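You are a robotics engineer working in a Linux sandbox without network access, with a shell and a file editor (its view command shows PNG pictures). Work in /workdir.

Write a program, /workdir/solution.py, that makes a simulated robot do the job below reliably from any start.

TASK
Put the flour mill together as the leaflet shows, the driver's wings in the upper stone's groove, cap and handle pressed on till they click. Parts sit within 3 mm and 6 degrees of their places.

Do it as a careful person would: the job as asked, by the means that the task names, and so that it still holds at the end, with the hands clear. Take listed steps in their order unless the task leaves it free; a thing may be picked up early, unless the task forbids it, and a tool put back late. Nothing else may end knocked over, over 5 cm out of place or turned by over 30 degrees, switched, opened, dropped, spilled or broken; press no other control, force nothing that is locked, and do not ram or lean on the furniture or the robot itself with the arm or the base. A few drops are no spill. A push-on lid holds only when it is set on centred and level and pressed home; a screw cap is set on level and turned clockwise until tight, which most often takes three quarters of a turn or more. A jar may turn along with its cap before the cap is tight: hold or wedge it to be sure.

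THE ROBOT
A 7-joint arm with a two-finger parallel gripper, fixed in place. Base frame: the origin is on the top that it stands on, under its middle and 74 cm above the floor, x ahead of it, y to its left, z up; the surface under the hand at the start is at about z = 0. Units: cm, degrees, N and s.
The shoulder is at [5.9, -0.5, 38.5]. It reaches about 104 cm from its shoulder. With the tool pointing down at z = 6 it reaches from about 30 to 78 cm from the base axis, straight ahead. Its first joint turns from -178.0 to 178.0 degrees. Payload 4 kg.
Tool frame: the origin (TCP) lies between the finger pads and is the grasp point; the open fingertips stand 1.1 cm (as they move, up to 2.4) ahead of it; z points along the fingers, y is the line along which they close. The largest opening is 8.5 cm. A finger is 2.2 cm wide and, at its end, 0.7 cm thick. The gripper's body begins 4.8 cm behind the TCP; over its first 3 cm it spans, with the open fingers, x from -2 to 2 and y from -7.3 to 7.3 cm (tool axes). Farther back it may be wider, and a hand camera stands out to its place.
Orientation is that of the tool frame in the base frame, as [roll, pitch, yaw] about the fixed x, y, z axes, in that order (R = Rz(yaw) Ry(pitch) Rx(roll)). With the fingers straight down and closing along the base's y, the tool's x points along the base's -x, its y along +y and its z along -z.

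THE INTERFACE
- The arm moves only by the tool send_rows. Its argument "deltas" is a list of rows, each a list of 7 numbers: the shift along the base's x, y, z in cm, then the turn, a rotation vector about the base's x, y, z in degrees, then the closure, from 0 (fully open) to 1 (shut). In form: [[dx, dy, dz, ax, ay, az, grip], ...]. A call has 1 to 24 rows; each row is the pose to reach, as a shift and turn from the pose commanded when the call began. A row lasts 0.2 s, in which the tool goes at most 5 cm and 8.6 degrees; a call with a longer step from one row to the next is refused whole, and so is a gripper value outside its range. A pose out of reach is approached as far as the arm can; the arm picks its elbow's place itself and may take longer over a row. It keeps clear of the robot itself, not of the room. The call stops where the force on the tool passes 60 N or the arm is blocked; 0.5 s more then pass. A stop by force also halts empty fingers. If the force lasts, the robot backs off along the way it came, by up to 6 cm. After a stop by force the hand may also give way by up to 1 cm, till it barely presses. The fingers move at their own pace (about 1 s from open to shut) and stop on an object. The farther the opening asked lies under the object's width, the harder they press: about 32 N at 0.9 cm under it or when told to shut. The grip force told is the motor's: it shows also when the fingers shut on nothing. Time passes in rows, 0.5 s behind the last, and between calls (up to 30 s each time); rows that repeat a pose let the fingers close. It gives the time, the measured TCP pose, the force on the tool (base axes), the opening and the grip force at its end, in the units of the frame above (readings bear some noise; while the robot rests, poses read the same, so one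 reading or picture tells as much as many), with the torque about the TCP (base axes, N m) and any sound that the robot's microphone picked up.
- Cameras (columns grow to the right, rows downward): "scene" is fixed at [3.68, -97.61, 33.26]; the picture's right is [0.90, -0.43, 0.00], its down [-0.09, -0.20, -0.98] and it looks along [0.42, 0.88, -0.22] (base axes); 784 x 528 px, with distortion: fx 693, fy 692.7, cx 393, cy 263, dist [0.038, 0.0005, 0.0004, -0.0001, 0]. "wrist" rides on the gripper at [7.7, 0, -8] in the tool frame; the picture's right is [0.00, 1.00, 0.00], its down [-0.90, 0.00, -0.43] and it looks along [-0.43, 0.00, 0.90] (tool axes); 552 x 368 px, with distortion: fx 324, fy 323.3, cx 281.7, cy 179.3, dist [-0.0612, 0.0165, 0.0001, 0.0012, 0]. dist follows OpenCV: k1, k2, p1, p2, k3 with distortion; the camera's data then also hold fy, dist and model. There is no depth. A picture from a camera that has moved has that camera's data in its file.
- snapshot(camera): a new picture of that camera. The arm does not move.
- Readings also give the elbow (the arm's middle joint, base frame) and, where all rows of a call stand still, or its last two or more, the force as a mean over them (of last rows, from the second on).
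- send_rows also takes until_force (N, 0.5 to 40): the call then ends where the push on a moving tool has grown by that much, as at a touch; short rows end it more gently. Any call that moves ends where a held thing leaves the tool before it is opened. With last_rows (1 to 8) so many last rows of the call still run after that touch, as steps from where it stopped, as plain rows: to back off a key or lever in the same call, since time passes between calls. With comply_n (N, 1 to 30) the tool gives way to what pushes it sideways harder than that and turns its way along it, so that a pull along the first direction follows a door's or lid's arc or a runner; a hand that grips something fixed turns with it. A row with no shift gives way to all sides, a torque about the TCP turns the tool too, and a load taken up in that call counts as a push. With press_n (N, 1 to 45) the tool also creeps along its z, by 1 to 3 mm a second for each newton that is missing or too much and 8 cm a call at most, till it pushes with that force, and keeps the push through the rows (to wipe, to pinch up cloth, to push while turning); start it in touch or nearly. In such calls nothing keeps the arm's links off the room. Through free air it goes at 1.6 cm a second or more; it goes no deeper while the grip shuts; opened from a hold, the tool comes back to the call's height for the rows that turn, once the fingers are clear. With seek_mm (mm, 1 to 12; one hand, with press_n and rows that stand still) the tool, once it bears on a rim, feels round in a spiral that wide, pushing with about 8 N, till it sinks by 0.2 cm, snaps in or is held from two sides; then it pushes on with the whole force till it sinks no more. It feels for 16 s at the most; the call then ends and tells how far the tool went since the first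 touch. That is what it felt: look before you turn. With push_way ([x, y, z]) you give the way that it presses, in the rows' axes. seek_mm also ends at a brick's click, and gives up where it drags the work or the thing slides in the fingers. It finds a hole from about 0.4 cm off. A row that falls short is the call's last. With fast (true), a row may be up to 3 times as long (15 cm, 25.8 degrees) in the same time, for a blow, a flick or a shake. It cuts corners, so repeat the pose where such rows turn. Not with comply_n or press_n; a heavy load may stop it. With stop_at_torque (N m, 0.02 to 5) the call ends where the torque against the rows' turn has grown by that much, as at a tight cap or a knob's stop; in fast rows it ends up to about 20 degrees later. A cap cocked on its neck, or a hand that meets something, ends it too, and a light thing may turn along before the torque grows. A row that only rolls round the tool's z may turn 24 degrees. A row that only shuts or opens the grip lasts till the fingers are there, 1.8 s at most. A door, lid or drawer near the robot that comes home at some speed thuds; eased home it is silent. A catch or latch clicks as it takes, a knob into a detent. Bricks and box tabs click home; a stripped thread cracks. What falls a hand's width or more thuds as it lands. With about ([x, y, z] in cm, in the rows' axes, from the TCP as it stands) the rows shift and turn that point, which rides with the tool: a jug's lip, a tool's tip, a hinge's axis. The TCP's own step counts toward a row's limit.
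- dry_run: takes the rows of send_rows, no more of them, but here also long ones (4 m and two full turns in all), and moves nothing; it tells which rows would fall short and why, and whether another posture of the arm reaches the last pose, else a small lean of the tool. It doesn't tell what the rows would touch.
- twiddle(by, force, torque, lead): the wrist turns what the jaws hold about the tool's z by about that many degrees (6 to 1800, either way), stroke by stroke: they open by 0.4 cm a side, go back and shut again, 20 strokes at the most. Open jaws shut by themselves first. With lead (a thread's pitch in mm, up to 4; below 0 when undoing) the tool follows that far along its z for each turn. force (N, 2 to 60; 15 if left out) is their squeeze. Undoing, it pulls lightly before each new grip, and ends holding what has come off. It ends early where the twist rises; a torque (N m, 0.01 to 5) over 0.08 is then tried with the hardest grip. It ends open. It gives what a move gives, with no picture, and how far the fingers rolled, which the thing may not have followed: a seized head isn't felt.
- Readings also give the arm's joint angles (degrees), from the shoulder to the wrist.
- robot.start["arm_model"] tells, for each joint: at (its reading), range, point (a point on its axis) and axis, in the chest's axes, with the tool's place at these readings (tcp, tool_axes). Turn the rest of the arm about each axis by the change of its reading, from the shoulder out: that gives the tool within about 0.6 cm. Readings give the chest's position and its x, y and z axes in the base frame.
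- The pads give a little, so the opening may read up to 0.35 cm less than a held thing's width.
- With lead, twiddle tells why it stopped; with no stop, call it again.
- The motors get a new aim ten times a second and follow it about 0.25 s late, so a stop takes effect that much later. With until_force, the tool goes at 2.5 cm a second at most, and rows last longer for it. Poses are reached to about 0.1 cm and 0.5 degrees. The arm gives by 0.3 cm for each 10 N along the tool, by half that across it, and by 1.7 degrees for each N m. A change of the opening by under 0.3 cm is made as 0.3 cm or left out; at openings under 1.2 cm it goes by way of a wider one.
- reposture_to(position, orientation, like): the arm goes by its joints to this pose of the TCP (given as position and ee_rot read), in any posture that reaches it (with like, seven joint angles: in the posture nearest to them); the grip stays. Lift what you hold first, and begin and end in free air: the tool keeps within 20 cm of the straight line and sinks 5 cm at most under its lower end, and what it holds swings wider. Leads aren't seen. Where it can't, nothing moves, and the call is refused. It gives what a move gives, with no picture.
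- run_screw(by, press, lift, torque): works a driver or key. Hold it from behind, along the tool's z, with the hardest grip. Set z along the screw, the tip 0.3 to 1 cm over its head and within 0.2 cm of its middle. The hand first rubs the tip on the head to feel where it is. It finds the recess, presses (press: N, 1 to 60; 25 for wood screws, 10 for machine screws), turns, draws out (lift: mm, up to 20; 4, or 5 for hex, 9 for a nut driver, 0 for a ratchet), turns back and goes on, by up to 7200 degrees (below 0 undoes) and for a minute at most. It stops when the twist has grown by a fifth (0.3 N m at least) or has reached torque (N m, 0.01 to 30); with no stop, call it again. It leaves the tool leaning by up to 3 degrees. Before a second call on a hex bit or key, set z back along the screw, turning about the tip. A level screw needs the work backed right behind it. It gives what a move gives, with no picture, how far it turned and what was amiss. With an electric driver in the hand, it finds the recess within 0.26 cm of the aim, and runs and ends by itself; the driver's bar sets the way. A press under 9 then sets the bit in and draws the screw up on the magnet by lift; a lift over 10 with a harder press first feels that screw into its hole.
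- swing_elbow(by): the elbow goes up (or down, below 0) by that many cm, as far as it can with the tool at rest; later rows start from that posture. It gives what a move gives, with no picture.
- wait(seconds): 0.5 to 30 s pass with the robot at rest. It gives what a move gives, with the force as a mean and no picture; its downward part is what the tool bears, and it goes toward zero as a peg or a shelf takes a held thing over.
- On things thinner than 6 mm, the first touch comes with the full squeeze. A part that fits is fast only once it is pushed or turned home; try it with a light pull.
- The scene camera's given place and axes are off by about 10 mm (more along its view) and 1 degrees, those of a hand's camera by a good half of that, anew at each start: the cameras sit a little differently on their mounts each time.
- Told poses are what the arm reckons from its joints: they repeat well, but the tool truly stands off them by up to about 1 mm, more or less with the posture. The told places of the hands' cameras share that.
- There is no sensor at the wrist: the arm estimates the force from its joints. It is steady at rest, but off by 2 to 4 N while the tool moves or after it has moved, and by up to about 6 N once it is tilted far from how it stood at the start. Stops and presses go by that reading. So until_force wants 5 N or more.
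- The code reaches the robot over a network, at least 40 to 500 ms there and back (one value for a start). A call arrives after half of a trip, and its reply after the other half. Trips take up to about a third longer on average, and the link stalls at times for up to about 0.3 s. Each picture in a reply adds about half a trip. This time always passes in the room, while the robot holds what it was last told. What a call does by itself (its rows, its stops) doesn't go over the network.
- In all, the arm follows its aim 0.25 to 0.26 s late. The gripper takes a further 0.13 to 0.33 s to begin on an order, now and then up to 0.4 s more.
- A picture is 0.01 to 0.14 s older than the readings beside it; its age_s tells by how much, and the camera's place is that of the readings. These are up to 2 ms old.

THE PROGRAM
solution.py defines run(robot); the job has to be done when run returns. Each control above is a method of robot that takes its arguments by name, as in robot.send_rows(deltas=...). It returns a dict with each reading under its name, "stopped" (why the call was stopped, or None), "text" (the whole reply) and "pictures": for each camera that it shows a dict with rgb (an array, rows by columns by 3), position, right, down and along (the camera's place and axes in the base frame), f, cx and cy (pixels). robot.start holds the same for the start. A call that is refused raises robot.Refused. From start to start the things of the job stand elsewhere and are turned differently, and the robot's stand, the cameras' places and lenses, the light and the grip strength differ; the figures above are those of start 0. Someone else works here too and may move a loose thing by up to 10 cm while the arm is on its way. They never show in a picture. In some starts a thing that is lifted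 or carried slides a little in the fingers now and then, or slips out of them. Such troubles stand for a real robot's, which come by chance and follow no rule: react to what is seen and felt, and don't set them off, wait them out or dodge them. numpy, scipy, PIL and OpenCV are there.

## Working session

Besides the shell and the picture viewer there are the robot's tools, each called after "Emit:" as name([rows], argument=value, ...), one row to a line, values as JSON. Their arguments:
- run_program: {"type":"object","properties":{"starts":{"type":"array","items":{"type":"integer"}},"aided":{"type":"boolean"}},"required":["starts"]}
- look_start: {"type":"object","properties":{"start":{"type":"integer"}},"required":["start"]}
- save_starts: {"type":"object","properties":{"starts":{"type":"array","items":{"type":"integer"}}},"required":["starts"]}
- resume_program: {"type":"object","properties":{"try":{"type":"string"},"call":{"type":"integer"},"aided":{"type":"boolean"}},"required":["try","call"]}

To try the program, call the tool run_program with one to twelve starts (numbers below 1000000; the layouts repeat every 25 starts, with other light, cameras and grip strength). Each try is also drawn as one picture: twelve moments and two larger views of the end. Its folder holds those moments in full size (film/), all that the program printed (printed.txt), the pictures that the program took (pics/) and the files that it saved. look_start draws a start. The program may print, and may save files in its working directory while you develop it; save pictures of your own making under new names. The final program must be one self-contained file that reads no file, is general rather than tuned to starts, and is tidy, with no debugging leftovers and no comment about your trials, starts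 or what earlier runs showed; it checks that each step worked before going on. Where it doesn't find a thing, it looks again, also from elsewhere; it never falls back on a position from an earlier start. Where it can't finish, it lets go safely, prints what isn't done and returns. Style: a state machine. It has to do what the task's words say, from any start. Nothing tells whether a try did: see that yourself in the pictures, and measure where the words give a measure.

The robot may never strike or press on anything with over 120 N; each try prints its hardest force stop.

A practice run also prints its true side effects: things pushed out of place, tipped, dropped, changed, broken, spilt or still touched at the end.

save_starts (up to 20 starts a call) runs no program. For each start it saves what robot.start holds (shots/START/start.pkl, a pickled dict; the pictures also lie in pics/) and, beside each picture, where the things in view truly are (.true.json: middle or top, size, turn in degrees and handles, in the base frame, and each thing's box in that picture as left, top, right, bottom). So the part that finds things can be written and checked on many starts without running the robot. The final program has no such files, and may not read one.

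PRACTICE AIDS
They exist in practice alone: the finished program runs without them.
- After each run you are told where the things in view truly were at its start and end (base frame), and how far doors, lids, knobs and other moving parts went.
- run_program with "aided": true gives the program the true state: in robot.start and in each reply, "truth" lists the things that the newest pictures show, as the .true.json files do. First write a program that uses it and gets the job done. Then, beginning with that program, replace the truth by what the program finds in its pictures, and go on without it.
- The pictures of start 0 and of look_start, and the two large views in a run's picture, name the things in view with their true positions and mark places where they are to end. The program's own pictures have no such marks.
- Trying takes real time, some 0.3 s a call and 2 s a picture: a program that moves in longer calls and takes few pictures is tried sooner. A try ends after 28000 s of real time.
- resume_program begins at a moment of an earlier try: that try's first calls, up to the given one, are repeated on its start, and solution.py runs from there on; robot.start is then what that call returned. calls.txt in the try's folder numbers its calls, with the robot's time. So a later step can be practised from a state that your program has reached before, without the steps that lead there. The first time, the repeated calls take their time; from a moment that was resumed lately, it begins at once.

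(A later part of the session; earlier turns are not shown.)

```bash
cd /workdir; wc -l src/*.py; cat src/f_kin.py
```

```text
   105 src/a_math.py
    93 src/b_shape.py
   191 src/c_parts.py
   232 src/d_view.py
    60 src/e_fit.py
   126 src/f_kin.py
   275 src/g_find.py
    73 src/h_world.py
   231 src/i_plan.py
    98 src/j_arm.py
   265 src/k_eyes.py
   679 src/n_job.py
  2428 total


# ----------------------------------------------------------------------------
# The arm's reach and the hand's bulk
# ----------------------------------------------------------------------------

SHOULDER_AT = np.array([6.0, 0.0, 38.48])
UPPER_ARM, FOREARM, WRIST_TO_TCP = 42.08, 31.44, 30.95
FARTHEST, NEAREST = 73.0, 25.2
FULL_OPENING = 8.52
DOWN = np.diag([1.0, -1.0, -1.0, 1.0])


def joints_for(tool):
    """The joint angles with the elbow up, or None out of reach."""
    wrist = tool[:3, 3] - WRIST_TO_TCP * tool[:3, 2] - SHOULDER_AT
    span = math.sqrt(wrist @ wrist)
    if not NEAREST - 0.3 < span < FARTHEST + 0.2:
        return None
    elbow = math.acos((span ** 2 - UPPER_ARM ** 2 - FOREARM ** 2) / (2 * UPPER_ARM * FOREARM))
    lean = (math.atan2(math.hypot(wrist[0], wrist[1]), wrist[2])
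            - math.atan2(FOREARM * math.sin(elbow), UPPER_ARM + FOREARM * math.cos(elbow)))
    base = heading(wrist)
    m = (turn(y=-math.degrees(lean + elbow)) @ turn(z=-base) @ tool)[:3, :3] * (-1, -1, 1)
    return np.array([base, math.degrees(lean), 0.0, math.degrees(elbow), -heading(m[:, 2]),
                     angle(m[:, 2], Z), -heading((-m[2, 0], m[2, 1]))])


def elbow_for(tool):
    q = joints_for(tool)
    return SHOULDER_AT if q is None else SHOULDER_AT + apply(turn(z=q[0]) @ turn(y=q[1]), Z * UPPER_ARM)


def passable(tool):
    q = joints_for(tool)
    return q is not None and abs(q[0]) < 88 and abs(q[4]) < 125 and 5 < q[5] < 118


def strain(tool):
    """How near the pose is to the arm's limits: 0 at ease, infinite beyond them."""
    q = joints_for(tool)
    if q is None or abs(q[0]) > 82 or abs(q[4]) > 115 or not 10 < q[5] < 114 or abs(q[6]) > 168:
        return math.inf
    over = ((abs(q[0]) - 60) / 20, (28 - q[3]) / 15, (q[3] - 135) / 10, (abs(q[4]) - 70) / 40, (26 - q[5]) / 9,
            (q[5] - 102) / 12, (abs(q[6]) - 125) / 35)
    return sum(max(v, 0) ** 2 for v in over)


def stance(tool):
    """A pose as its bearing, radius and height, the tool's tilt about the radial and side axes, and its spin."""
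    arm = tool[:3, 3] - SHOULDER_AT
    local = turn(z=-heading(arm)) @ tool
    tilt = swing(-Z, local[:3, 2])
    return np.r_[heading(arm), math.hypot(*arm[:2]), tool[2, 3], rotvec(tilt)[:2],
                 heading((inverse(tilt) @ local)[:3, 0])]


def from_stance(s):
    return shift(*SHOULDER_AT[:2]) @ turn(z=s[0]) @ shift(s[1], 0, s[2]) @ turn(s[3], s[4]) @ turn(z=s[5]) @ DOWN


def within_reach(tool):
    """The pose, leant about the TCP just as far as the wrist needs to get there."""
    arm = tool[:3, 3] - SHOULDER_AT
    span = np.linalg.norm(arm - WRIST_TO_TCP * tool[:3, 2])
    allowed = min(max(span, NEAREST), FARTHEST)
    if allowed == span:
        return tool
    far = np.linalg.norm(arm)
    wanted = math.acos(np.clip((far ** 2 + WRIST_TO_TCP ** 2 - allowed ** 2) / (2 * far * WRIST_TO_TCP), -1, 1))
    by = unit(np.cross(tool[:3, 2], arm)) * (angle(tool[:3, 2], arm) - math.degrees(wanted))
    return nudged(tool, np.r_[0, 0, 0, by])


def fingertip(opening):
    """How far the fingertips stand ahead of the TCP."""
    return math.sqrt(5.715 ** 2 - (0.5 * opening - 0.6) ** 2) - 3.29


@lru_cache(256)
def finger_boxes(opening):
    """The moving part of the hand, as (low, high) corners in the tool's frame."""
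    inner, tip = opening / 2, fingertip(opening)
    one = np.array([[(-1.1, inner, tip - 1.3), (1.1, inner + 0.75, tip)],
                    [(-1.1, inner, tip - 3.75), (1.1, inner + 1.3, tip - 1.3)],
                    [(-1.9, inner, tip - 5.5), (1.9, inner + 3.1, tip - 3.75)],
                    [(-1.95, inner * 0.6, -6.5), (1.95, min(inner + 2.6, 5.5), max(tip - 5.5, -4.8))],
                    [(-1.25, inner, -5.9), (1.25, min(inner + 4.2, 7.4), max(tip - 5.5, -4.8))]])
    other = one.copy()
    other[:, :, 1] = -one[:, ::-1, 1]
    return np.r_[one, other]


BODY_BOXES = np.array([[(-1.15, -3.8, -7.0), (1.15, 3.8, -4.85)],
                       [(-1.25, -7.4, -9.5), (1.25, 7.4, -5.85)],
                       [(-2.0, -4.5, -9.5), (2.0, 4.5, -6.2)],
                       [(-3.8, -4.3, -26.0), (3.8, 4.3, -7.0)],
                       [(3.5, -1.7, -12.0), (10.2, 1.7, -6.0)],
                       [(-5.9, -2.2, -11.5), (-3.0, 2.2, -6.0)],
                       [(3.0, -5.0, -17.0), (8.6, 5.0, -10.8)],
                       [(-5.5, -6.0, -36.5), (5.5, 6.0, -22.0)]])
BOX_CORNERS = np.array([(i, j, k) for i in (0, 1) for j in (0, 1) for k in (0, 1)])


def corners_of(boxes):
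    return np.where(BOX_CORNERS, boxes[:, None, 1], boxes[:, None, 0]).reshape(-1, 3)


def cloud_gap(frame, boxes, cloud, most=3.0):
    """How near boxes that ride with a frame come to a cloud of points; below zero where they take one in."""
    local = (cloud - frame[:3, 3]) @ frame[:3, :3]
    for axis in (2, 0, 1):
        along = local[:, axis]
        local = local[(along > boxes[:, 0, axis].min() - most) & (along < boxes[:, 1, axis].max() + most)]
    x, y, z = (np.maximum(boxes[:, 0, axis, None] - along, along - boxes[:, 1, axis, None])
               for axis, along in enumerate(local.T))
    inside = np.maximum(np.maximum(x, y), z).min(initial=most)
    if inside <= 0:
        return inside
    return math.sqrt((np.maximum(x, 0) ** 2 + np.maximum(y, 0) ** 2 + np.maximum(z, 0) ** 2).min(initial=most ** 2))


def hand_shape(opening):
    boxes = finger_boxes(opening)
    parts = [box(*b.T, IRON) for b in boxes[[0, 1, 2, 5, 6, 7]] + np.array([[-0.06], [0.06]])]
    return sum(parts[1:], parts[0])
```

```bash
cd /workdir; cat src/j_arm.py src/k_eyes.py
```

```text
# ----------------------------------------------------------------------------
# The arm
# ----------------------------------------------------------------------------

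def camera_pose(picture):
    return pose(picture["position"], Rotation.from_matrix(
        np.c_[picture["right"], picture["down"], picture["along"]]).as_matrix())


class Arm:
    """Moves the robot. It keeps the latest readings, and the aim: the pose last commanded."""

    def __init__(self, robot):
        self.robot = robot
        self.clicks, self.stuck = 0, False
        self.note(robot.start)
        self.aim = self.tool
        self.closure = 0.0
        self.told_mount = inverse(self.tool) @ camera_pose(robot.start["pictures"]["wrist"])

    def note(self, reply):
        self.tool = pose(reply["position"], Rotation.from_euler("xyz", reply["ee_rot"], degrees=True).as_matrix())
        self.opening = reply["grip_width"]
        self.force = np.array(reply["contact_force"], float)
        self.joints = reply["joint angles"]
        self.elbow = np.array(reply["elbow"], float)
        self.stopped = reply.get("stopped")
        self.clicks += any(line.startswith("heard") and ("snap" in line or "click" in line)
                           for line in reply.get("text", "").splitlines())

    def stance(self):
        now = stance(self.aim)
        now[5] += 360 * round((self.joints[6] - now[5]) / 360)
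        return now

    def follow(self, poses, **stops):
        """Goes through the poses, a row each. False if something stopped it."""
        rows = []
        for before, after in zip([self.aim] + poses, poses):
            step = change(before, after)
            count = math.ceil(max(np.linalg.norm(step[:3]) / 4.8, np.linalg.norm(step[3:]) / 8.2, 1))
            rows += [between(before, after, (k + 1) / count) for k in range(count)]
        for first in range(0, len(rows), 24):
            origin, batch = self.aim, rows[first:first + 24]
            self.note(self.robot.send_rows(deltas=[[*map(float, change(origin, row)), self.closure] for row in batch],
                                           **stops))
            self.aim = batch[-1]
            if self.stopped and "on the row's line" in self.stopped:
                passed = [between(a, b, k / 8) for a, b in zip([origin] + batch, batch) for k in range(9)]
                self.aim = min(passed, key=lambda aim: apart(aim, self.tool))
            elif self.stopped or "press_n" in stops or "comply_n" in stops:
                self.aim = self.tool
            elif apart(self.aim, self.tool) > 2.0:
                self.aim, self.stopped, self.stuck = self.tool, "it fell short", True
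            if self.stopped:
                return False
        return True

    def line(self, goal, pace=1.5, **stops):
        """Goes straight to a pose, by pace cm a row."""
        step = change(self.aim, goal)
        count = math.ceil(max(np.linalg.norm(step[:3]) / pace, np.linalg.norm(step[3:]) / (4 * max(pace, 0.3)), 1))
        return self.follow([between(self.aim, goal, (k + 1) / count) for k in range(count)], **stops)

    def move_by(self, offset, pace=1.5, **stops):
        return self.line(within_reach(pose(offset) @ self.aim), pace, **stops)

    def lift_elbow(self, anyway):
        """The elbow drifts aside as the arm moves about; this brings it back on top."""
        sunk = (elbow_for(self.aim) - self.elbow)[2]
        if sunk > 1.5 or anyway:
            with suppress(self.robot.Refused):
                self.note(self.robot.swing_elbow(by=float(max(sunk, 0) + 0.6)))

    def tangled(self):
        """Whether the joints have drifted far from the posture that the plans reckon with."""
        return self.joints[5] < 0 or abs(self.joints[4]) > 150 or abs(self.joints[0] - stance(self.aim)[0]) > 80

    def reposture(self, goal):
        """Goes to a pose by the joints, into the posture that the plans reckon with."""
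        angles = Rotation.from_matrix(goal[:3, :3]).as_euler("xyz", degrees=True)
        self.note(self.robot.reposture_to(position=goal[:3, 3].tolist(), orientation=angles.tolist(),
                                          like=joints_for(goal).tolist()))
        self.aim, self.stuck = self.tool, False

    def open_to(self, opening):
        self.closure = float(np.clip(1 - opening / FULL_OPENING, 0, 1))
        self.follow([self.aim] * 3)

    def picture(self):
        """A picture from the hand, at rest in free air, where the aim can be set right by the readings."""
        self.note(self.robot.wait(seconds=0.5))
        picture = self.robot.snapshot(camera="wrist")["pictures"]["wrist"]
        self.tool = camera_pose(picture) @ inverse(self.told_mount)
        self.aim = between(self.aim, self.tool, 0.5 if apart(self.aim, self.tool) < 0.3 else 1.0)
        return picture


# ----------------------------------------------------------------------------
# Moving about and looking
# ----------------------------------------------------------------------------

PLAINEST_FIRST = ("hopper", "bed stone", "runner stone", "bar", "driver", "cap", "drawer", "hoop", "crank", "spring",
                  "handle")


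class Setback(Exception):
    """A step did not go as planned."""


class Scout:
    """Takes the hand from place to place, and keeps the world up to date with what its camera sees."""

    def __init__(self, robot):
        self.arm = Arm(robot)
        self.world = World()
        self.mount = self.arm.told_mount
        self.table = np.zeros(4)
        self.held = None
        self.in_hand = None
        self.passed_over = ()

    def load(self):
        return (PARTS[self.held].shape, self.in_hand) if self.held else None

    def way_to(self, goal):
        """The legs of a clear way to a pose, or None. A load stays low for as long as it can."""
        here, there = self.arm.stance(), stance(goal)
        bulk = round(self.arm.opening, 1), self.world.cloud(self.held), self.load()
        first = low_start(self.world, here, there, *bulk) if self.held else []
        rest = first and route(self.world, first[-1][1], there, *bulk)
        return first + rest if rest else route(self.world, here, there, *bulk)

    def travel(self, goal, pace):
        """Follows a clear way to a pose. False if something stopped it."""
        legs, to_wall = self.way_to(goal), self.world.to_wall
        if legs is None:
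            raise Setback("no clear way")
        dbg("go", stance(goal), "over", legs[0][1][2], len(legs))  #dbg
        for a, b, bulge in legs:
            spin = 70 if min(to_wall(elbow_for(from_stance(end))) for end in (a, b)) > 26 else 35
            pieces = math.ceil(abs(b[5] - a[5]) / spin + 1e-6) if np.abs(b - a).max() > 0.02 else 0
            for k in range(pieces):
                if not self.arm.follow(leg(a, b, bulge, pace, k / pieces, 1 / pieces)):
                    return False
                self.arm.lift_elbow(to_wall(self.arm.elbow) < min(18, to_wall(elbow_for(self.arm.aim)) - 4))
        return True

    def untangle(self):
        """Sets the arm's posture right, high over the table and with the wrist nearly straight."""
        arm = self.arm
        dbg("!! untangle", arm.joints)  #dbg
        arm.move_by(Z * max(37 - arm.aim[2, 3], 0), 3.0, until_force=20)
        bearing, *_, spin = arm.stance()
        neutral = from_stance([np.clip(bearing, -35, 35), 50, 37, 0, -33, np.clip(spin, -120, 120)])
        with suppress(Setback, arm.robot.Refused):
            self.travel(neutral, 3.0)
            if arm.tool[2, 3] > 32:
                arm.reposture(neutral)

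    def go(self, goal, pace=4.5):
        """Goes through free air to a pose."""
        if self.arm.stuck or self.arm.tangled() and not self.held:
            self.untangle()
        if not self.travel(goal, pace):
            raise Setback("stopped on the way: " + self.arm.stopped)

    def snap(self):
        view = View(self.arm.picture(), self.arm.tool, self.mount, self.table)
        view.hand = (hand_shape(self.arm.opening), self.arm.tool)
        view.screens = [view.hand]
        return view

    def screened(self, views, *without):
        for view in views:
            view.screens = [view.hand] + self.world.things(self.held, *without)
            if self.held and self.held not in without:
                view.screens.append((PARTS[self.held].shape, view.tool @ self.in_hand))
        return views

    def look(self, target, distance, slant, count, name=None, eyes=()):
        """Pictures of a place from several sides; if a part is named, with little in front of it."""
        views, eyes, cloud = [], list(eyes), self.world.cloud()
        specks = apply(self.world.at[name], self.world.shapes[name].specks) if name else np.array([target])
        for _ in range(count):
            choices = []
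            for cost, tool in viewpoints(self.mount, np.asarray(target), distance, slant, eyes, self.arm.stance()[5]):
                if len(choices) == 25:
                    break
                if self.world.room(tool, FULL_OPENING, cloud) > 2.0:
                    eye, covered = (tool @ self.mount)[:3, 3], np.zeros(len(specks), bool)
                    for shape, at in self.world.things(name):
                        covered |= hidden(shape, apply(inverse(at), eye), apply(inverse(at), specks))
                    choices.append((cost + 5 * covered.mean(), tool))
            choices.sort(key=lambda choice: choice[0])
            goal = next((tool for _, tool in choices[:6] if self.way_to(tool)), None)
            if goal is None:
                return views + (self.look(target, distance + 6, slant, count - len(views), name, eyes)
                                if distance < 70 else [])
            self.go(goal)
            views.append(self.snap())
            eyes.append(views[-1].eye)
        return views

    def seek(self, name, views, region=True, propped=False):
        """Searches the views for a thing, in a region of the plan. Gives its likeness and pose."""
        part, world = PARTS[name], self.world
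        shape, floor = part.shape, world.ground_of(name)
        free = world.free_plan(name, "peg", *self.passed_over) > 1.0
        if name == "board":
            free &= world.floor(SQUARES).reshape(free.shape) == 0
        amount = plan_map(shape.stuff[0], floor(SQUARES, 0.0) + part.sprawl[:, 2].max() / 2, self.screened(views, name))
        allowed = (free | propped) & (world.table > 2) & region
        spots, reach = likely_spots(part, amount, free, allowed, 4), max(3.0, 0.45 * shape.radius)
        if name == "housing":
            spots += likely_spots(Part(bush_shape(), 0), plan_map(STEEL, BUSH_TOP, views), free, allowed, 4)
        hints = self.spindle_hints(views, allowed) if name == "spindle" else []
        score, at = search(part, spots, views, floor, reach, propped, hints)
        if score < FOUND and shape.radius > 10:
            everywhere = SQUARES[(SQUARES % int(1.4 * reach) == 0).all(1) & allowed.ravel()]
            score, at = max((score, at), search(part, everywhere, views, floor, reach), key=score_of)
        dbg("seek", name, score, err(name, at))  #dbg
        return score, at

    def spindle_hints(self, views, allowed):
        """Likely poses of the spindle, which may stand in its socket or have come to lean at any slant."""
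        def is_allowed(points):
            return sample(allowed.astype(np.float32), points[:, None, 1::-1] - PLAN[0, 0, ::-1])[:, 0] > 0.5

        socket, ends = self.world.at.get("socket"), stretches(views)
        hints = [socket @ turn(z=yaw) for yaw in (0, 30, 60) if socket is not None and is_allowed(socket[None, :3, 3])]
        if len(ends):
            known = np.vstack([apply(at, shape.cloud) for shape, at in self.world.things("spindle")])
            strange = is_allowed(ends.mean(1)) & (KDTree(known).query(ends)[0].max(1) > 1.0)
            hints += rod_poses(PARTS["spindle"].shape, ends[strange], views)
        return hints

    def survey(self, aside):
        """Looks round, turned aside by some degrees; learns how the camera sits, and notes where things are."""
        world = self.world = World()
        self.arm.open_to(FULL_OPENING)
        self.arm.move_by(Z * max(38 - self.arm.tool[2, 3], 0), 4)
        views = []
        for bearing, radius, out in ((45, 42, -10), (35, 54, -28), (0, 54, -28), (-35, 54, -28), (-45, 42, -10),
                                     (0, 40, -5)):
            self.go(from_stance([bearing + aside, radius, 47, 0, out, 0]))
            views.append(self.snap())
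        self.table = table_colour(views)
        for view in views:
            view.table = self.table
        world.table = table_top(views)
        region = True
        for name in ("housing", "leaflet"):
            score, at = self.seek(name, views, region)
            if score < FOUND - 0.08:
                raise Setback(f"the {name} is not to be seen")
            world.at[name], region = at, np.linalg.norm(PLAN - at[:2, 3], axis=2) < 45
        world.unseen_below = 17.5
        views += self.calibrate(views)
        self.find_boards(views)
        for board in world.boards:
            eyes = []
            for x, y in ((-7, -7), (7, -7), (7, 7), (-7, 7)):
                views += self.look(apply(board, (x, y, BOARD)), 40, 18, 1, eyes=eyes[-1:])
                eyes.append(views[-1].eye)
        world.table = table_top(self.screened(views))
        facing = world.at["housing"][:3, 0]
        world.wall = facing, (SQUARES[world.table.ravel() > 0] @ facing[:2]).max()
        dbg("wall", world.wall[1] - world.at["housing"][:3, 3] @ facing)  #dbg
        world.at["leaflet"] = settle(PARTS["leaflet"].shape, world.at["leaflet"], self.screened(views, "leaflet"), 1.5)
        dbg("leaflet", err("leaflet", world.at["leaflet"]))  #dbg
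        self.find_boards(views)
        self.find_socket(views)
        for name in 2 * PLAINEST_FIRST:
            if name not in world.at:
                score, at = self.seek(name, views)
                if score > FOUND:
                    world.at[name] = at
        world.unseen_below = 0.0

    def calibrate(self, older):
        """Learns the camera's true place on the hand from close views of the housing, from all round."""
        world, part = self.world, PARTS["housing"]
        views, centre = [], apply(world.at["housing"], (0, -1.25, DECK))
        for distance, slant in ((30, 5), (25, 30), (23, 20), (28, 35), (22, 15), (25, 30), (34, 25)):
            views += self.look(centre, distance, slant, 1, eyes=[view.eye for view in views])
        _, at = search(part, [centre[:2]], self.screened(views, "housing"), world.floor, 2.5)
        self.mount, (world.at["housing"],) = calibrate([(part.shape, on_table(at))], views, self.mount,
                                                       np.geomspace(10, 1, 20))
        for view in older + views:
            view.mounted(self.mount)
        dbg("mount", change(self.arm.told_mount, self.mount), likeness(part.shape, world.at["housing"], views), err("housing", world.at["housing"]))  #dbg
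        return views

    def find_boards(self, views):
        self.world.boards = []
        for _ in range(2):
            score, at = self.seek("board", views)
            if score > FOUND - 0.08:
                self.world.boards.append(settle(PARTS["board"].shape, at, views, 0.5))

    def find_socket(self, views):
        """Finds the corner of a board at which the spindle stands in its socket."""
        shape, moves, guesses = PARTS["spindle"].shape + SOCKET + PEG, lattice(2.4, 0.3), []
        for board, yaw in product(self.world.boards, (0, 90, 180, 270)):
            at = board @ turn(z=yaw) @ SOCKET_AT
            near = clearest(self.screened(views), shape, at, 5)
            scores = likeness(shape, at, near, moves, 0.2)
            guesses.append((scores.max(), pose(moves[scores.argmax()]) @ at))
        score, at = max(guesses, key=score_of, default=(0, None))
        dbg("socket", np.array([g[0] for g in guesses]), err("spindle", at))  #dbg
        if score > 0.25:
            self.world.at.update(socket=at, peg=at, spindle=at)

    def measure(self, name):
        """Looks closely at a loose part where it is thought to be. Gives how well it matches there."""
        part, world = PARTS[name], self.world
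        centre = apply(world.at[name], part.shape.middle)
        if name == "spindle" and world.at[name][2, 2] > 0.9:
            views = self.screened(self.look(centre + 3 * Z, 22, 45, 3, name), name)
            at = max((fit(part.shape, world.at[name] @ turn(z=yaw), views, leeway((0.15, 0.15, 0.1), (2, 2, 20)),
                          about=np.zeros(3))[0] for yaw in (0, 22, 45, 67)),
                     key=lambda at: likeness(part.shape, at, views)[0])
            score = likeness(part.shape, at, views)[0]
        else:
            views = self.screened(self.look(centre, 16 + 1.2 * part.shape.radius, 28, 3, name), name)
            floor = world.ground_of(name)
            score, at = search(part, [centre[:2]], views, floor, 2.0, name != "housing", [world.at[name]])
            if at is not None:
                score, at = polish(part.shape, at, views, floor)
        dbg("measure", name, score, err(name, at)); show(f"measure {name}", views, part.shape, at)  #dbg
        if score > FOUND:
            world.at[name] = at
        return score

    def find(self, name):
        """Looks for a part that is not where it was thought to be: round about there, then all over the table."""
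        world = self.world
        last, best = world.at.pop(name, None), (FOUND, None)
        grid = SQUARES[(SQUARES % 28 == 0).all(1) & (world.table.ravel() > 0)]
        grid = grid[np.abs(np.linalg.norm(grid - SHOULDER_AT[:2], axis=1) - 60) < 42]
        rounds = [(sorted(grid, key=heading), 1, world.table > -1)]
        if last is not None:
            rounds.insert(0, ([last[:2, 3]], 3, np.linalg.norm(PLAN - last[:2, 3], axis=2) < 20))
            world.keep_out = apply(last, PARTS[name].shape.cloud)
        for places, count, region in rounds:
            views = [view for x, y in places for view in self.look((x, y, 2.0), 38, 20, count)]
            for _ in range(3):
                score, at = self.seek(name, views, region, name != "housing")
                if score < FOUND - 0.1:
                    break
                world.at[name] = at
                best = max(best, (self.measure(name), world.at.pop(name)), key=score_of)
                if best[0] > SURE - 0.04:
                    break
                region = region & (np.linalg.norm(PLAN - apply(at, PARTS[name].shape.middle)[:2], axis=2) > 4)
            if best[0] > SURE - 0.04:
                break
        if best[1] is not None:
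            world.at[name], world.keep_out = best[1], world.keep_out[:0]
        return best[1] is not None
```

```bash
cd /workdir; cat src/i_plan.py src/h_world.py
```

```text
# ----------------------------------------------------------------------------
# Planning grips, viewpoints and routes
# ----------------------------------------------------------------------------

Grip = namedtuple("Grip", "cost tool width centre")
Hold = namedtuple("Hold", "cost at tool opening way")
NO_HOLD = Hold(math.inf, None, None, None, None)
REGRIP = 7.0


@lru_cache(None)
def grips_of(part):
    """The ways to hold a part. Each tool pose is in the part's frame."""
    grips = []
    for frame, width, cost, tilts, depths in part.pinches:
        for tilt, side in product(tilts, (0, 180)):
            for depth, shallow in depths:
                tool = frame @ turn(y=tilt) @ turn(z=side) @ DOWN @ shift(z=depth - fingertip(width))
                hand = np.r_[finger_boxes(width + 0.6), BODY_BOXES]
                if cloud_gap(tool, hand, part.shape.cloud) > 0.02:
                    grips.append(Grip(cost + shallow, tool, width, frame[:3, 3]))
    return grips


def kinship(grip, other):
    """1 for much the same grip, a half for the same with the hand turned round, else 0."""
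    along, across = (angle(grip.tool[:3, axis], other.tool[:3, axis]) for axis in (2, 1))
    return (along < 15) * ((across < 15) + 0.5 * (across > 165))


def effort(tool):
    tilt = angle(tool[:3, 2], -Z)
    return math.inf if tilt > 72 else strain(tool) + (tilt / 40) ** 2


def way_up(tool):
    """Upward, in the plane of the pads."""
    return unit(Z - tool[:3, 1] * tool[2, 1])


def best_hold(world, part, grip, poses, cloud, rise):
    """The best way to use a grip on a part at one of several poses. The open hand comes and goes from above,
    or, where no rise is needed, along the fingers."""
    best = NO_HOLD
    for cost, k in sorted((effort(at @ grip.tool), k) for k, at in enumerate(poses)):
        if cost >= best.cost:
            break
        at, tool = poses[k], poses[k] @ grip.tool
        shut = world.room(tool, grip.width, cloud)
        if shut < 0.05 or abs(tool[2, 1]) > 0.8:
            continue
        around = np.vstack([cloud, apply(at, part.shape.cloud)])
        ways = [(way_up(tool), 0.0)] + [(-tool[:3, 2], 1.0)] * (not rise and angle(way_up(tool), -tool[:3, 2]) > 15)
        for (way, dearer), slack in product(ways, (2.0, 1.3, 0.8)):
            above = [pose(way * height) @ tool for height in np.arange(0, max(rise, 5) + 2, 2.0)]
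            if cost + dearer >= best.cost or math.isinf(strain(above[-1])):
                continue
            opening, gap = min(grip.width + slack, FULL_OPENING), shut
            for stage in above:
                gap = min(gap, world.room(stage, opening, around)) if gap >= 0.05 else gap
            total = cost + dearer + (max(0.6 - gap, 0) / 0.28) ** 2
            if gap >= 0.05 and total < best.cost:
                best = Hold(total, at, tool, opening, way)
    return best


class Site:
    """A place where a part lies or is to be put. Its holds are worked out as they are asked for."""

    def __init__(self, world, part, at, cloud, rise=0.0):
        self.world, self.part, self.at, self.rise = world, part, at, rise
        self.cloud = cloud[np.linalg.norm(cloud - at[:3, 3], axis=1) < 48]
        self.poses = [at @ same for same in part.turns]
        self.holds = {}
        self.least = np.array([min(effort(p @ grip.tool) for p in self.poses) for grip in grips_of(part)])

    def hold(self, k):
        if k not in self.holds:
            self.holds[k] = best_hold(self.world, self.part, grips_of(self.part)[k], self.poses, self.cloud, self.rise)
        return self.holds[k]


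def best_move(source, target, shunned=(), limit=math.inf):
    """The cheapest grip that serves at both sites: its cost, the grip and the two holds."""
    grips = grips_of(source.part)
    extra = np.array([grip.cost + sum(2.0 * kinship(grip, old) for old in shunned) for grip in grips])
    least = source.least + target.least + extra
    best = (limit, None, None, None)
    for k in np.argsort(least):
        if least[k] >= best[0]:
            break
        if source.hold(k).cost + target.least[k] + extra[k] < best[0]:
            total = source.hold(k).cost + target.hold(k).cost + extra[k]
            if total < best[0]:
                best = (total, grips[k], source.hold(k), target.hold(k))
    return best


def parking_place(world, name, without):
    """A clear, flat place within easy reach for a part to be set down."""
    size, arms = PARTS[name].shape.radius + 1.5, SQUARES - SHOULDER_AT[:2]
    level = world.floor(SQUARES, size) == world.floor(SQUARES, -size)
    free = np.minimum(world.free_plan(*without), world.table).ravel()
    awkward = (0.4 * np.abs(np.linalg.norm(arms, axis=1) - 48)
               + 0.3 * np.maximum(np.abs(np.degrees(np.arctan2(arms[:, 1], arms[:, 0]))) - 55, 0))
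    worth = (np.minimum(free, size + 8) - awkward - 0.15 * np.linalg.norm(SQUARES - world.at[name][:2, 3], axis=1)
             - 99 * (free < size) - 99 * ~level)
    spot = SQUARES[worth.argmax()]
    return shift(*spot, world.floor(spot[None])[0])


def parking_sites(world, name, place, cloud, rests):
    """Sites at a place: in the rests given, and in the one that the part is in now."""
    part, at = PARTS[name], world.at[name]
    present = max(part.rests, key=lambda rest: max((rest @ same)[2, :3] @ at[2, :3] for same in part.turns))
    return [Site(world, part, place @ turn(z=yaw) @ rest, cloud)
            for rest in rests + [present] * all(rest is not present for rest in rests)
            for yaw in range(0, 360 if abs(rest[2, 2]) < 0.9 else part.period or 1, 45)]


def regrip_stops(world, name, target, cloud):
    """Sites where a part can be set down on its way, each with the cost of going on from there to the target."""
    part, place = PARTS[name], parking_place(world, name, [name])
    steady = [rest for rest in part.rests if rest[2, 2] > -0.5]
    stops = [stop for stop in parking_sites(world, name, place, cloud, steady)
             if name != "spindle" or stop.at[2, 2] < 0.5]
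    onward = [best_move(stop, target)[0] + REGRIP for stop in stops]
    for k, lean in product(range(len(stops)), part.leans):
        if stops[k].at[2, 2] > 0.9:
            stops.append(Site(world, part, stops[k].at @ inverse(part.rests[0]) @ lean, cloud))
            onward.append(onward[k])
    for k in 2 * [k for k, cost in enumerate(onward) if cost > 2 * REGRIP + 4]:
        for j in np.argsort(onward)[:24]:
            after = onward[j] + REGRIP
            if after < onward[k]:
                onward[k] = best_move(stops[k], stops[j], (), onward[k] - after)[0] + after
    return sorted(zip(onward, stops), key=score_of)


def plan_move(world, name, seat, rise, shunned):
    """The next move of a part toward its seat, by way of regrips if need be: grip, holds, and if it parks."""
    part, cloud = PARTS[name], world.cloud(name)
    source, target = Site(world, part, world.at[name], cloud), Site(world, part, seat, cloud, rise)
    cost, *move = best_move(source, target, shunned)
    parks = False
    if cost > REGRIP + 4:
        for onward, stop in regrip_stops(world, name, target, cloud):
            if onward < cost:
                first, *option = best_move(source, stop, shunned, cost - onward)
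                if option[0] is not None:
                    cost, move, parks = first + onward, option, True
    return None if math.isinf(cost) else (*move, parks)


def plan_aside(world, name):
    """A move that takes a part out of the way, in the form that plan_move gives."""
    cloud = world.cloud(name)
    source = Site(world, PARTS[name], world.at[name], cloud)
    stops = parking_sites(world, name, parking_place(world, name, []), cloud, [])
    cost, *move = min((best_move(source, stop) for stop in stops), key=score_of)
    return None if math.isinf(cost) else (*move, True)


def viewpoints(mount, target, distance, slant, others, spin):
    """Tool poses that aim the camera at a target, best first: at ease, at the slant, and unlike the other eyes."""
    options = []
    for lean, out, roll in product(range(-45, 46, 15), range(-60, 46, 15), range(-135, 136, 15)):
        if math.hypot(lean, out) <= 62:
            tool = turn(z=heading(target - SHOULDER_AT)) @ turn(lean, out) @ turn(z=roll) @ DOWN
            camera = tool @ mount
            tool[:3, 3] = target - camera[:3, 3] - camera[:3, 2] * distance
            alike = sum(max(0.0, 1 - angle(camera[:3, 2], target - eye) / 42) for eye in others)
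            cost = (strain(tool) + ((angle(camera[:3, 2], -Z) - slant) / 15) ** 2 + 5 * alike
                    + abs(roll - spin) / 250 + (math.hypot(lean, out) / 30) ** 2)
            if cost < 12:
                options.append((cost, tool))
    return sorted(options, key=lambda option: option[0])


def leg(a, b, bulge=0.0, pace=1.5, begin=0.0, piece=1.0):
    """Poses along a piece of the way from one stance to another, starting and ending gently."""
    span = b - a
    length = math.hypot(math.radians(span[0]) * max(a[1], b[1]), abs(span[1]) + 2 * abs(bulge), span[2])
    turning = np.linalg.norm(span[3:5]) + abs(span[5]) + abs(span[0])
    count = math.ceil(1.6 * piece * max(length / pace, turning / min(7.0, 4 * pace)))
    shares = begin + piece * (1 - np.cos(np.arange(1, count + 1) * math.pi / max(count, 1))) / 2
    return [within_reach(from_stance(a + span * s + np.array([0, bulge * math.sin(math.pi * s), 0, 0, 0, 0])))
            for s in shares]


def route(world, a, b, opening, cloud, held):
    """The lowest clear way between two stances: up, over and down, as (from, to, bulge) legs. None if there is none."""
    def clear(poses, need):
        return all(passable(tool) and world.room(tool, opening, cloud, held) >= need(tool)
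                   for tool in poses[::4] + poses[2::4] + poses[1::2])

    first, last = within_reach(from_stance(a)), within_reach(from_stance(b))
    gaps = [min(world.room(tool, opening, cloud, held) - 0.15, 0.8) for tool in (first, last)]

    def in_passing(tool):
        grown = (gap + 0.25 * np.linalg.norm(tool[:3, 3] - end[:3, 3]) for gap, end in zip(gaps, (first, last)))
        return min(2.0, *grown)

    if clear(leg(a, b), in_passing):
        return [(a, b, 0.0)]
    for height in np.arange(min(a[2], b[2]) + 3, 58, 3.0):
        up, over = a.copy(), b.copy()
        up[2], over[2] = max(a[2], height), max(b[2], height)
        for bulge in (0.0, 7.0, -7.0):
            if (clear(leg(up, over, bulge), in_passing) and clear(leg(a, up), lambda tool: gaps[0])
                    and clear(leg(over, b), lambda tool: gaps[1])):
                return [(a, up, 0.0), (up, over, bulge), (over, b, 0.0)]
    return None


def low_start(world, a, b, opening, cloud, held):
    """Legs that take a load as far toward a higher stance as it can go close over the table."""
    best, legs = 0.0, []
    for rise in np.arange(0, min(b[2] - a[2] - 4, 7), 1.5):
        up, over, share = a.copy(), b.copy(), 0.0
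        up[2] = over[2] = a[2] + rise
        for further in np.linspace(0, 1, 31)[1:]:
            tool = within_reach(from_stance(up + (over - up) * further))
            if not passable(tool) or world.room(tool, opening, cloud, held) < min(1.0 + 12 * further, 2.4):
                break
            share = further
        if share - 0.05 * rise > max(best, 0.15):
            best, legs = share - 0.05 * rise, [(a, up, 0.0), (up, up + (over - up) * share, 0.0)]
    return legs


# ----------------------------------------------------------------------------
# What is known to be where, and how much room that leaves the hand
# ----------------------------------------------------------------------------

class World:
    def __init__(self):
        self.shapes = {name: part.shape for name, part in PARTS.items()}
        self.shapes.update(stand=ROBOT_STAND, socket=SOCKET, peg=PEG)
        self.at = {"stand": np.eye(4)}
        self.boards = []
        self.keep_out = np.zeros((0, 3))
        self.table = np.zeros(PLAN.shape[:2])
        self.unseen_below = 27.0
        self.pile = DECK
        self.wall = (X, math.inf)

    def things(self, *without):
        return [(self.shapes[name], at) for name, at in self.at.items() if name not in without]

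    def cloud(self, *without):
        return np.vstack([apply(at, shape.cloud) for shape, at in self.things(*without)] + [self.keep_out])

    def floor(self, points, margin=0.0):
        """The height of the table or board under each point."""
        height = np.zeros(len(points))
        for board in self.boards:
            local = (points[:, :2] - board[:2, 3]) @ board[:2, :2]
            height[(np.abs(local) < np.array([14, 15]) + margin).all(1)] = BOARD
        return height

    def ledge(self, points, margin=0.0):
        """The height of the floor, or of the mill, on which a loose thing would lie at each point."""
        height = self.floor(points, margin)
        if "housing" in self.at:
            local = (points[:, :2] - self.at["housing"][:2, 3]) @ self.at["housing"][:2, :2]
            height[(np.abs(local + (0, 1.25)) < np.array([8.5, 8.25]) + margin).all(1)] = DECK
            height[np.linalg.norm(local, axis=1) < 5 + margin] = self.pile
        return height

    def ground_of(self, name):
        """The heights on which a thing may lie, as a function like ledge."""
        return self.ledge if self.shapes[name].radius < 10 else lambda points, margin: np.zeros(len(points))

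    def height_over_floor(self, points):
        return (points[:, 2] - np.maximum(self.floor(points, 0.4), self.unseen_below)).min()

    def to_wall(self, points):
        facing, wall = self.wall
        return wall - np.max(points @ facing)

    def free_plan(self, *without):
        """For each square of the plan, how far it is from the things."""
        free = np.ones(PLAN.shape[:2], np.uint8)
        for shape, at in self.things(*without):
            squares = np.round(apply(at, shape.corners)[:, 1::-1] - PLAN[0, 0, ::-1]).astype(np.int32)
            cv2.fillConvexPoly(free, cv2.convexHull(squares), 0)
        return cv2.distanceTransform(free, cv2.DIST_L2, 3)

    def gap(self, frame, boxes, cloud):
        """How near boxes that ride with a frame come to the floor or to a cloud of points."""
        corners = apply(frame, corners_of(boxes))
        return min(cloud_gap(frame, boxes, cloud), self.height_over_floor(corners), self.to_wall(corners))

    def room(self, tool, opening, cloud, held=None):
        """The least gap that the hand, and a thing held at a pose in the tool's frame, leave."""
        gaps = [self.gap(tool, finger_boxes(opening), cloud), self.gap(tool, BODY_BOXES, cloud) - 0.2,
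                self.to_wall(elbow_for(tool)) - 9.0]
        if held:
            shape, in_hand = held
            gaps.append(self.gap(tool @ in_hand, shape.bounds, cloud))
        return min(gaps)
```

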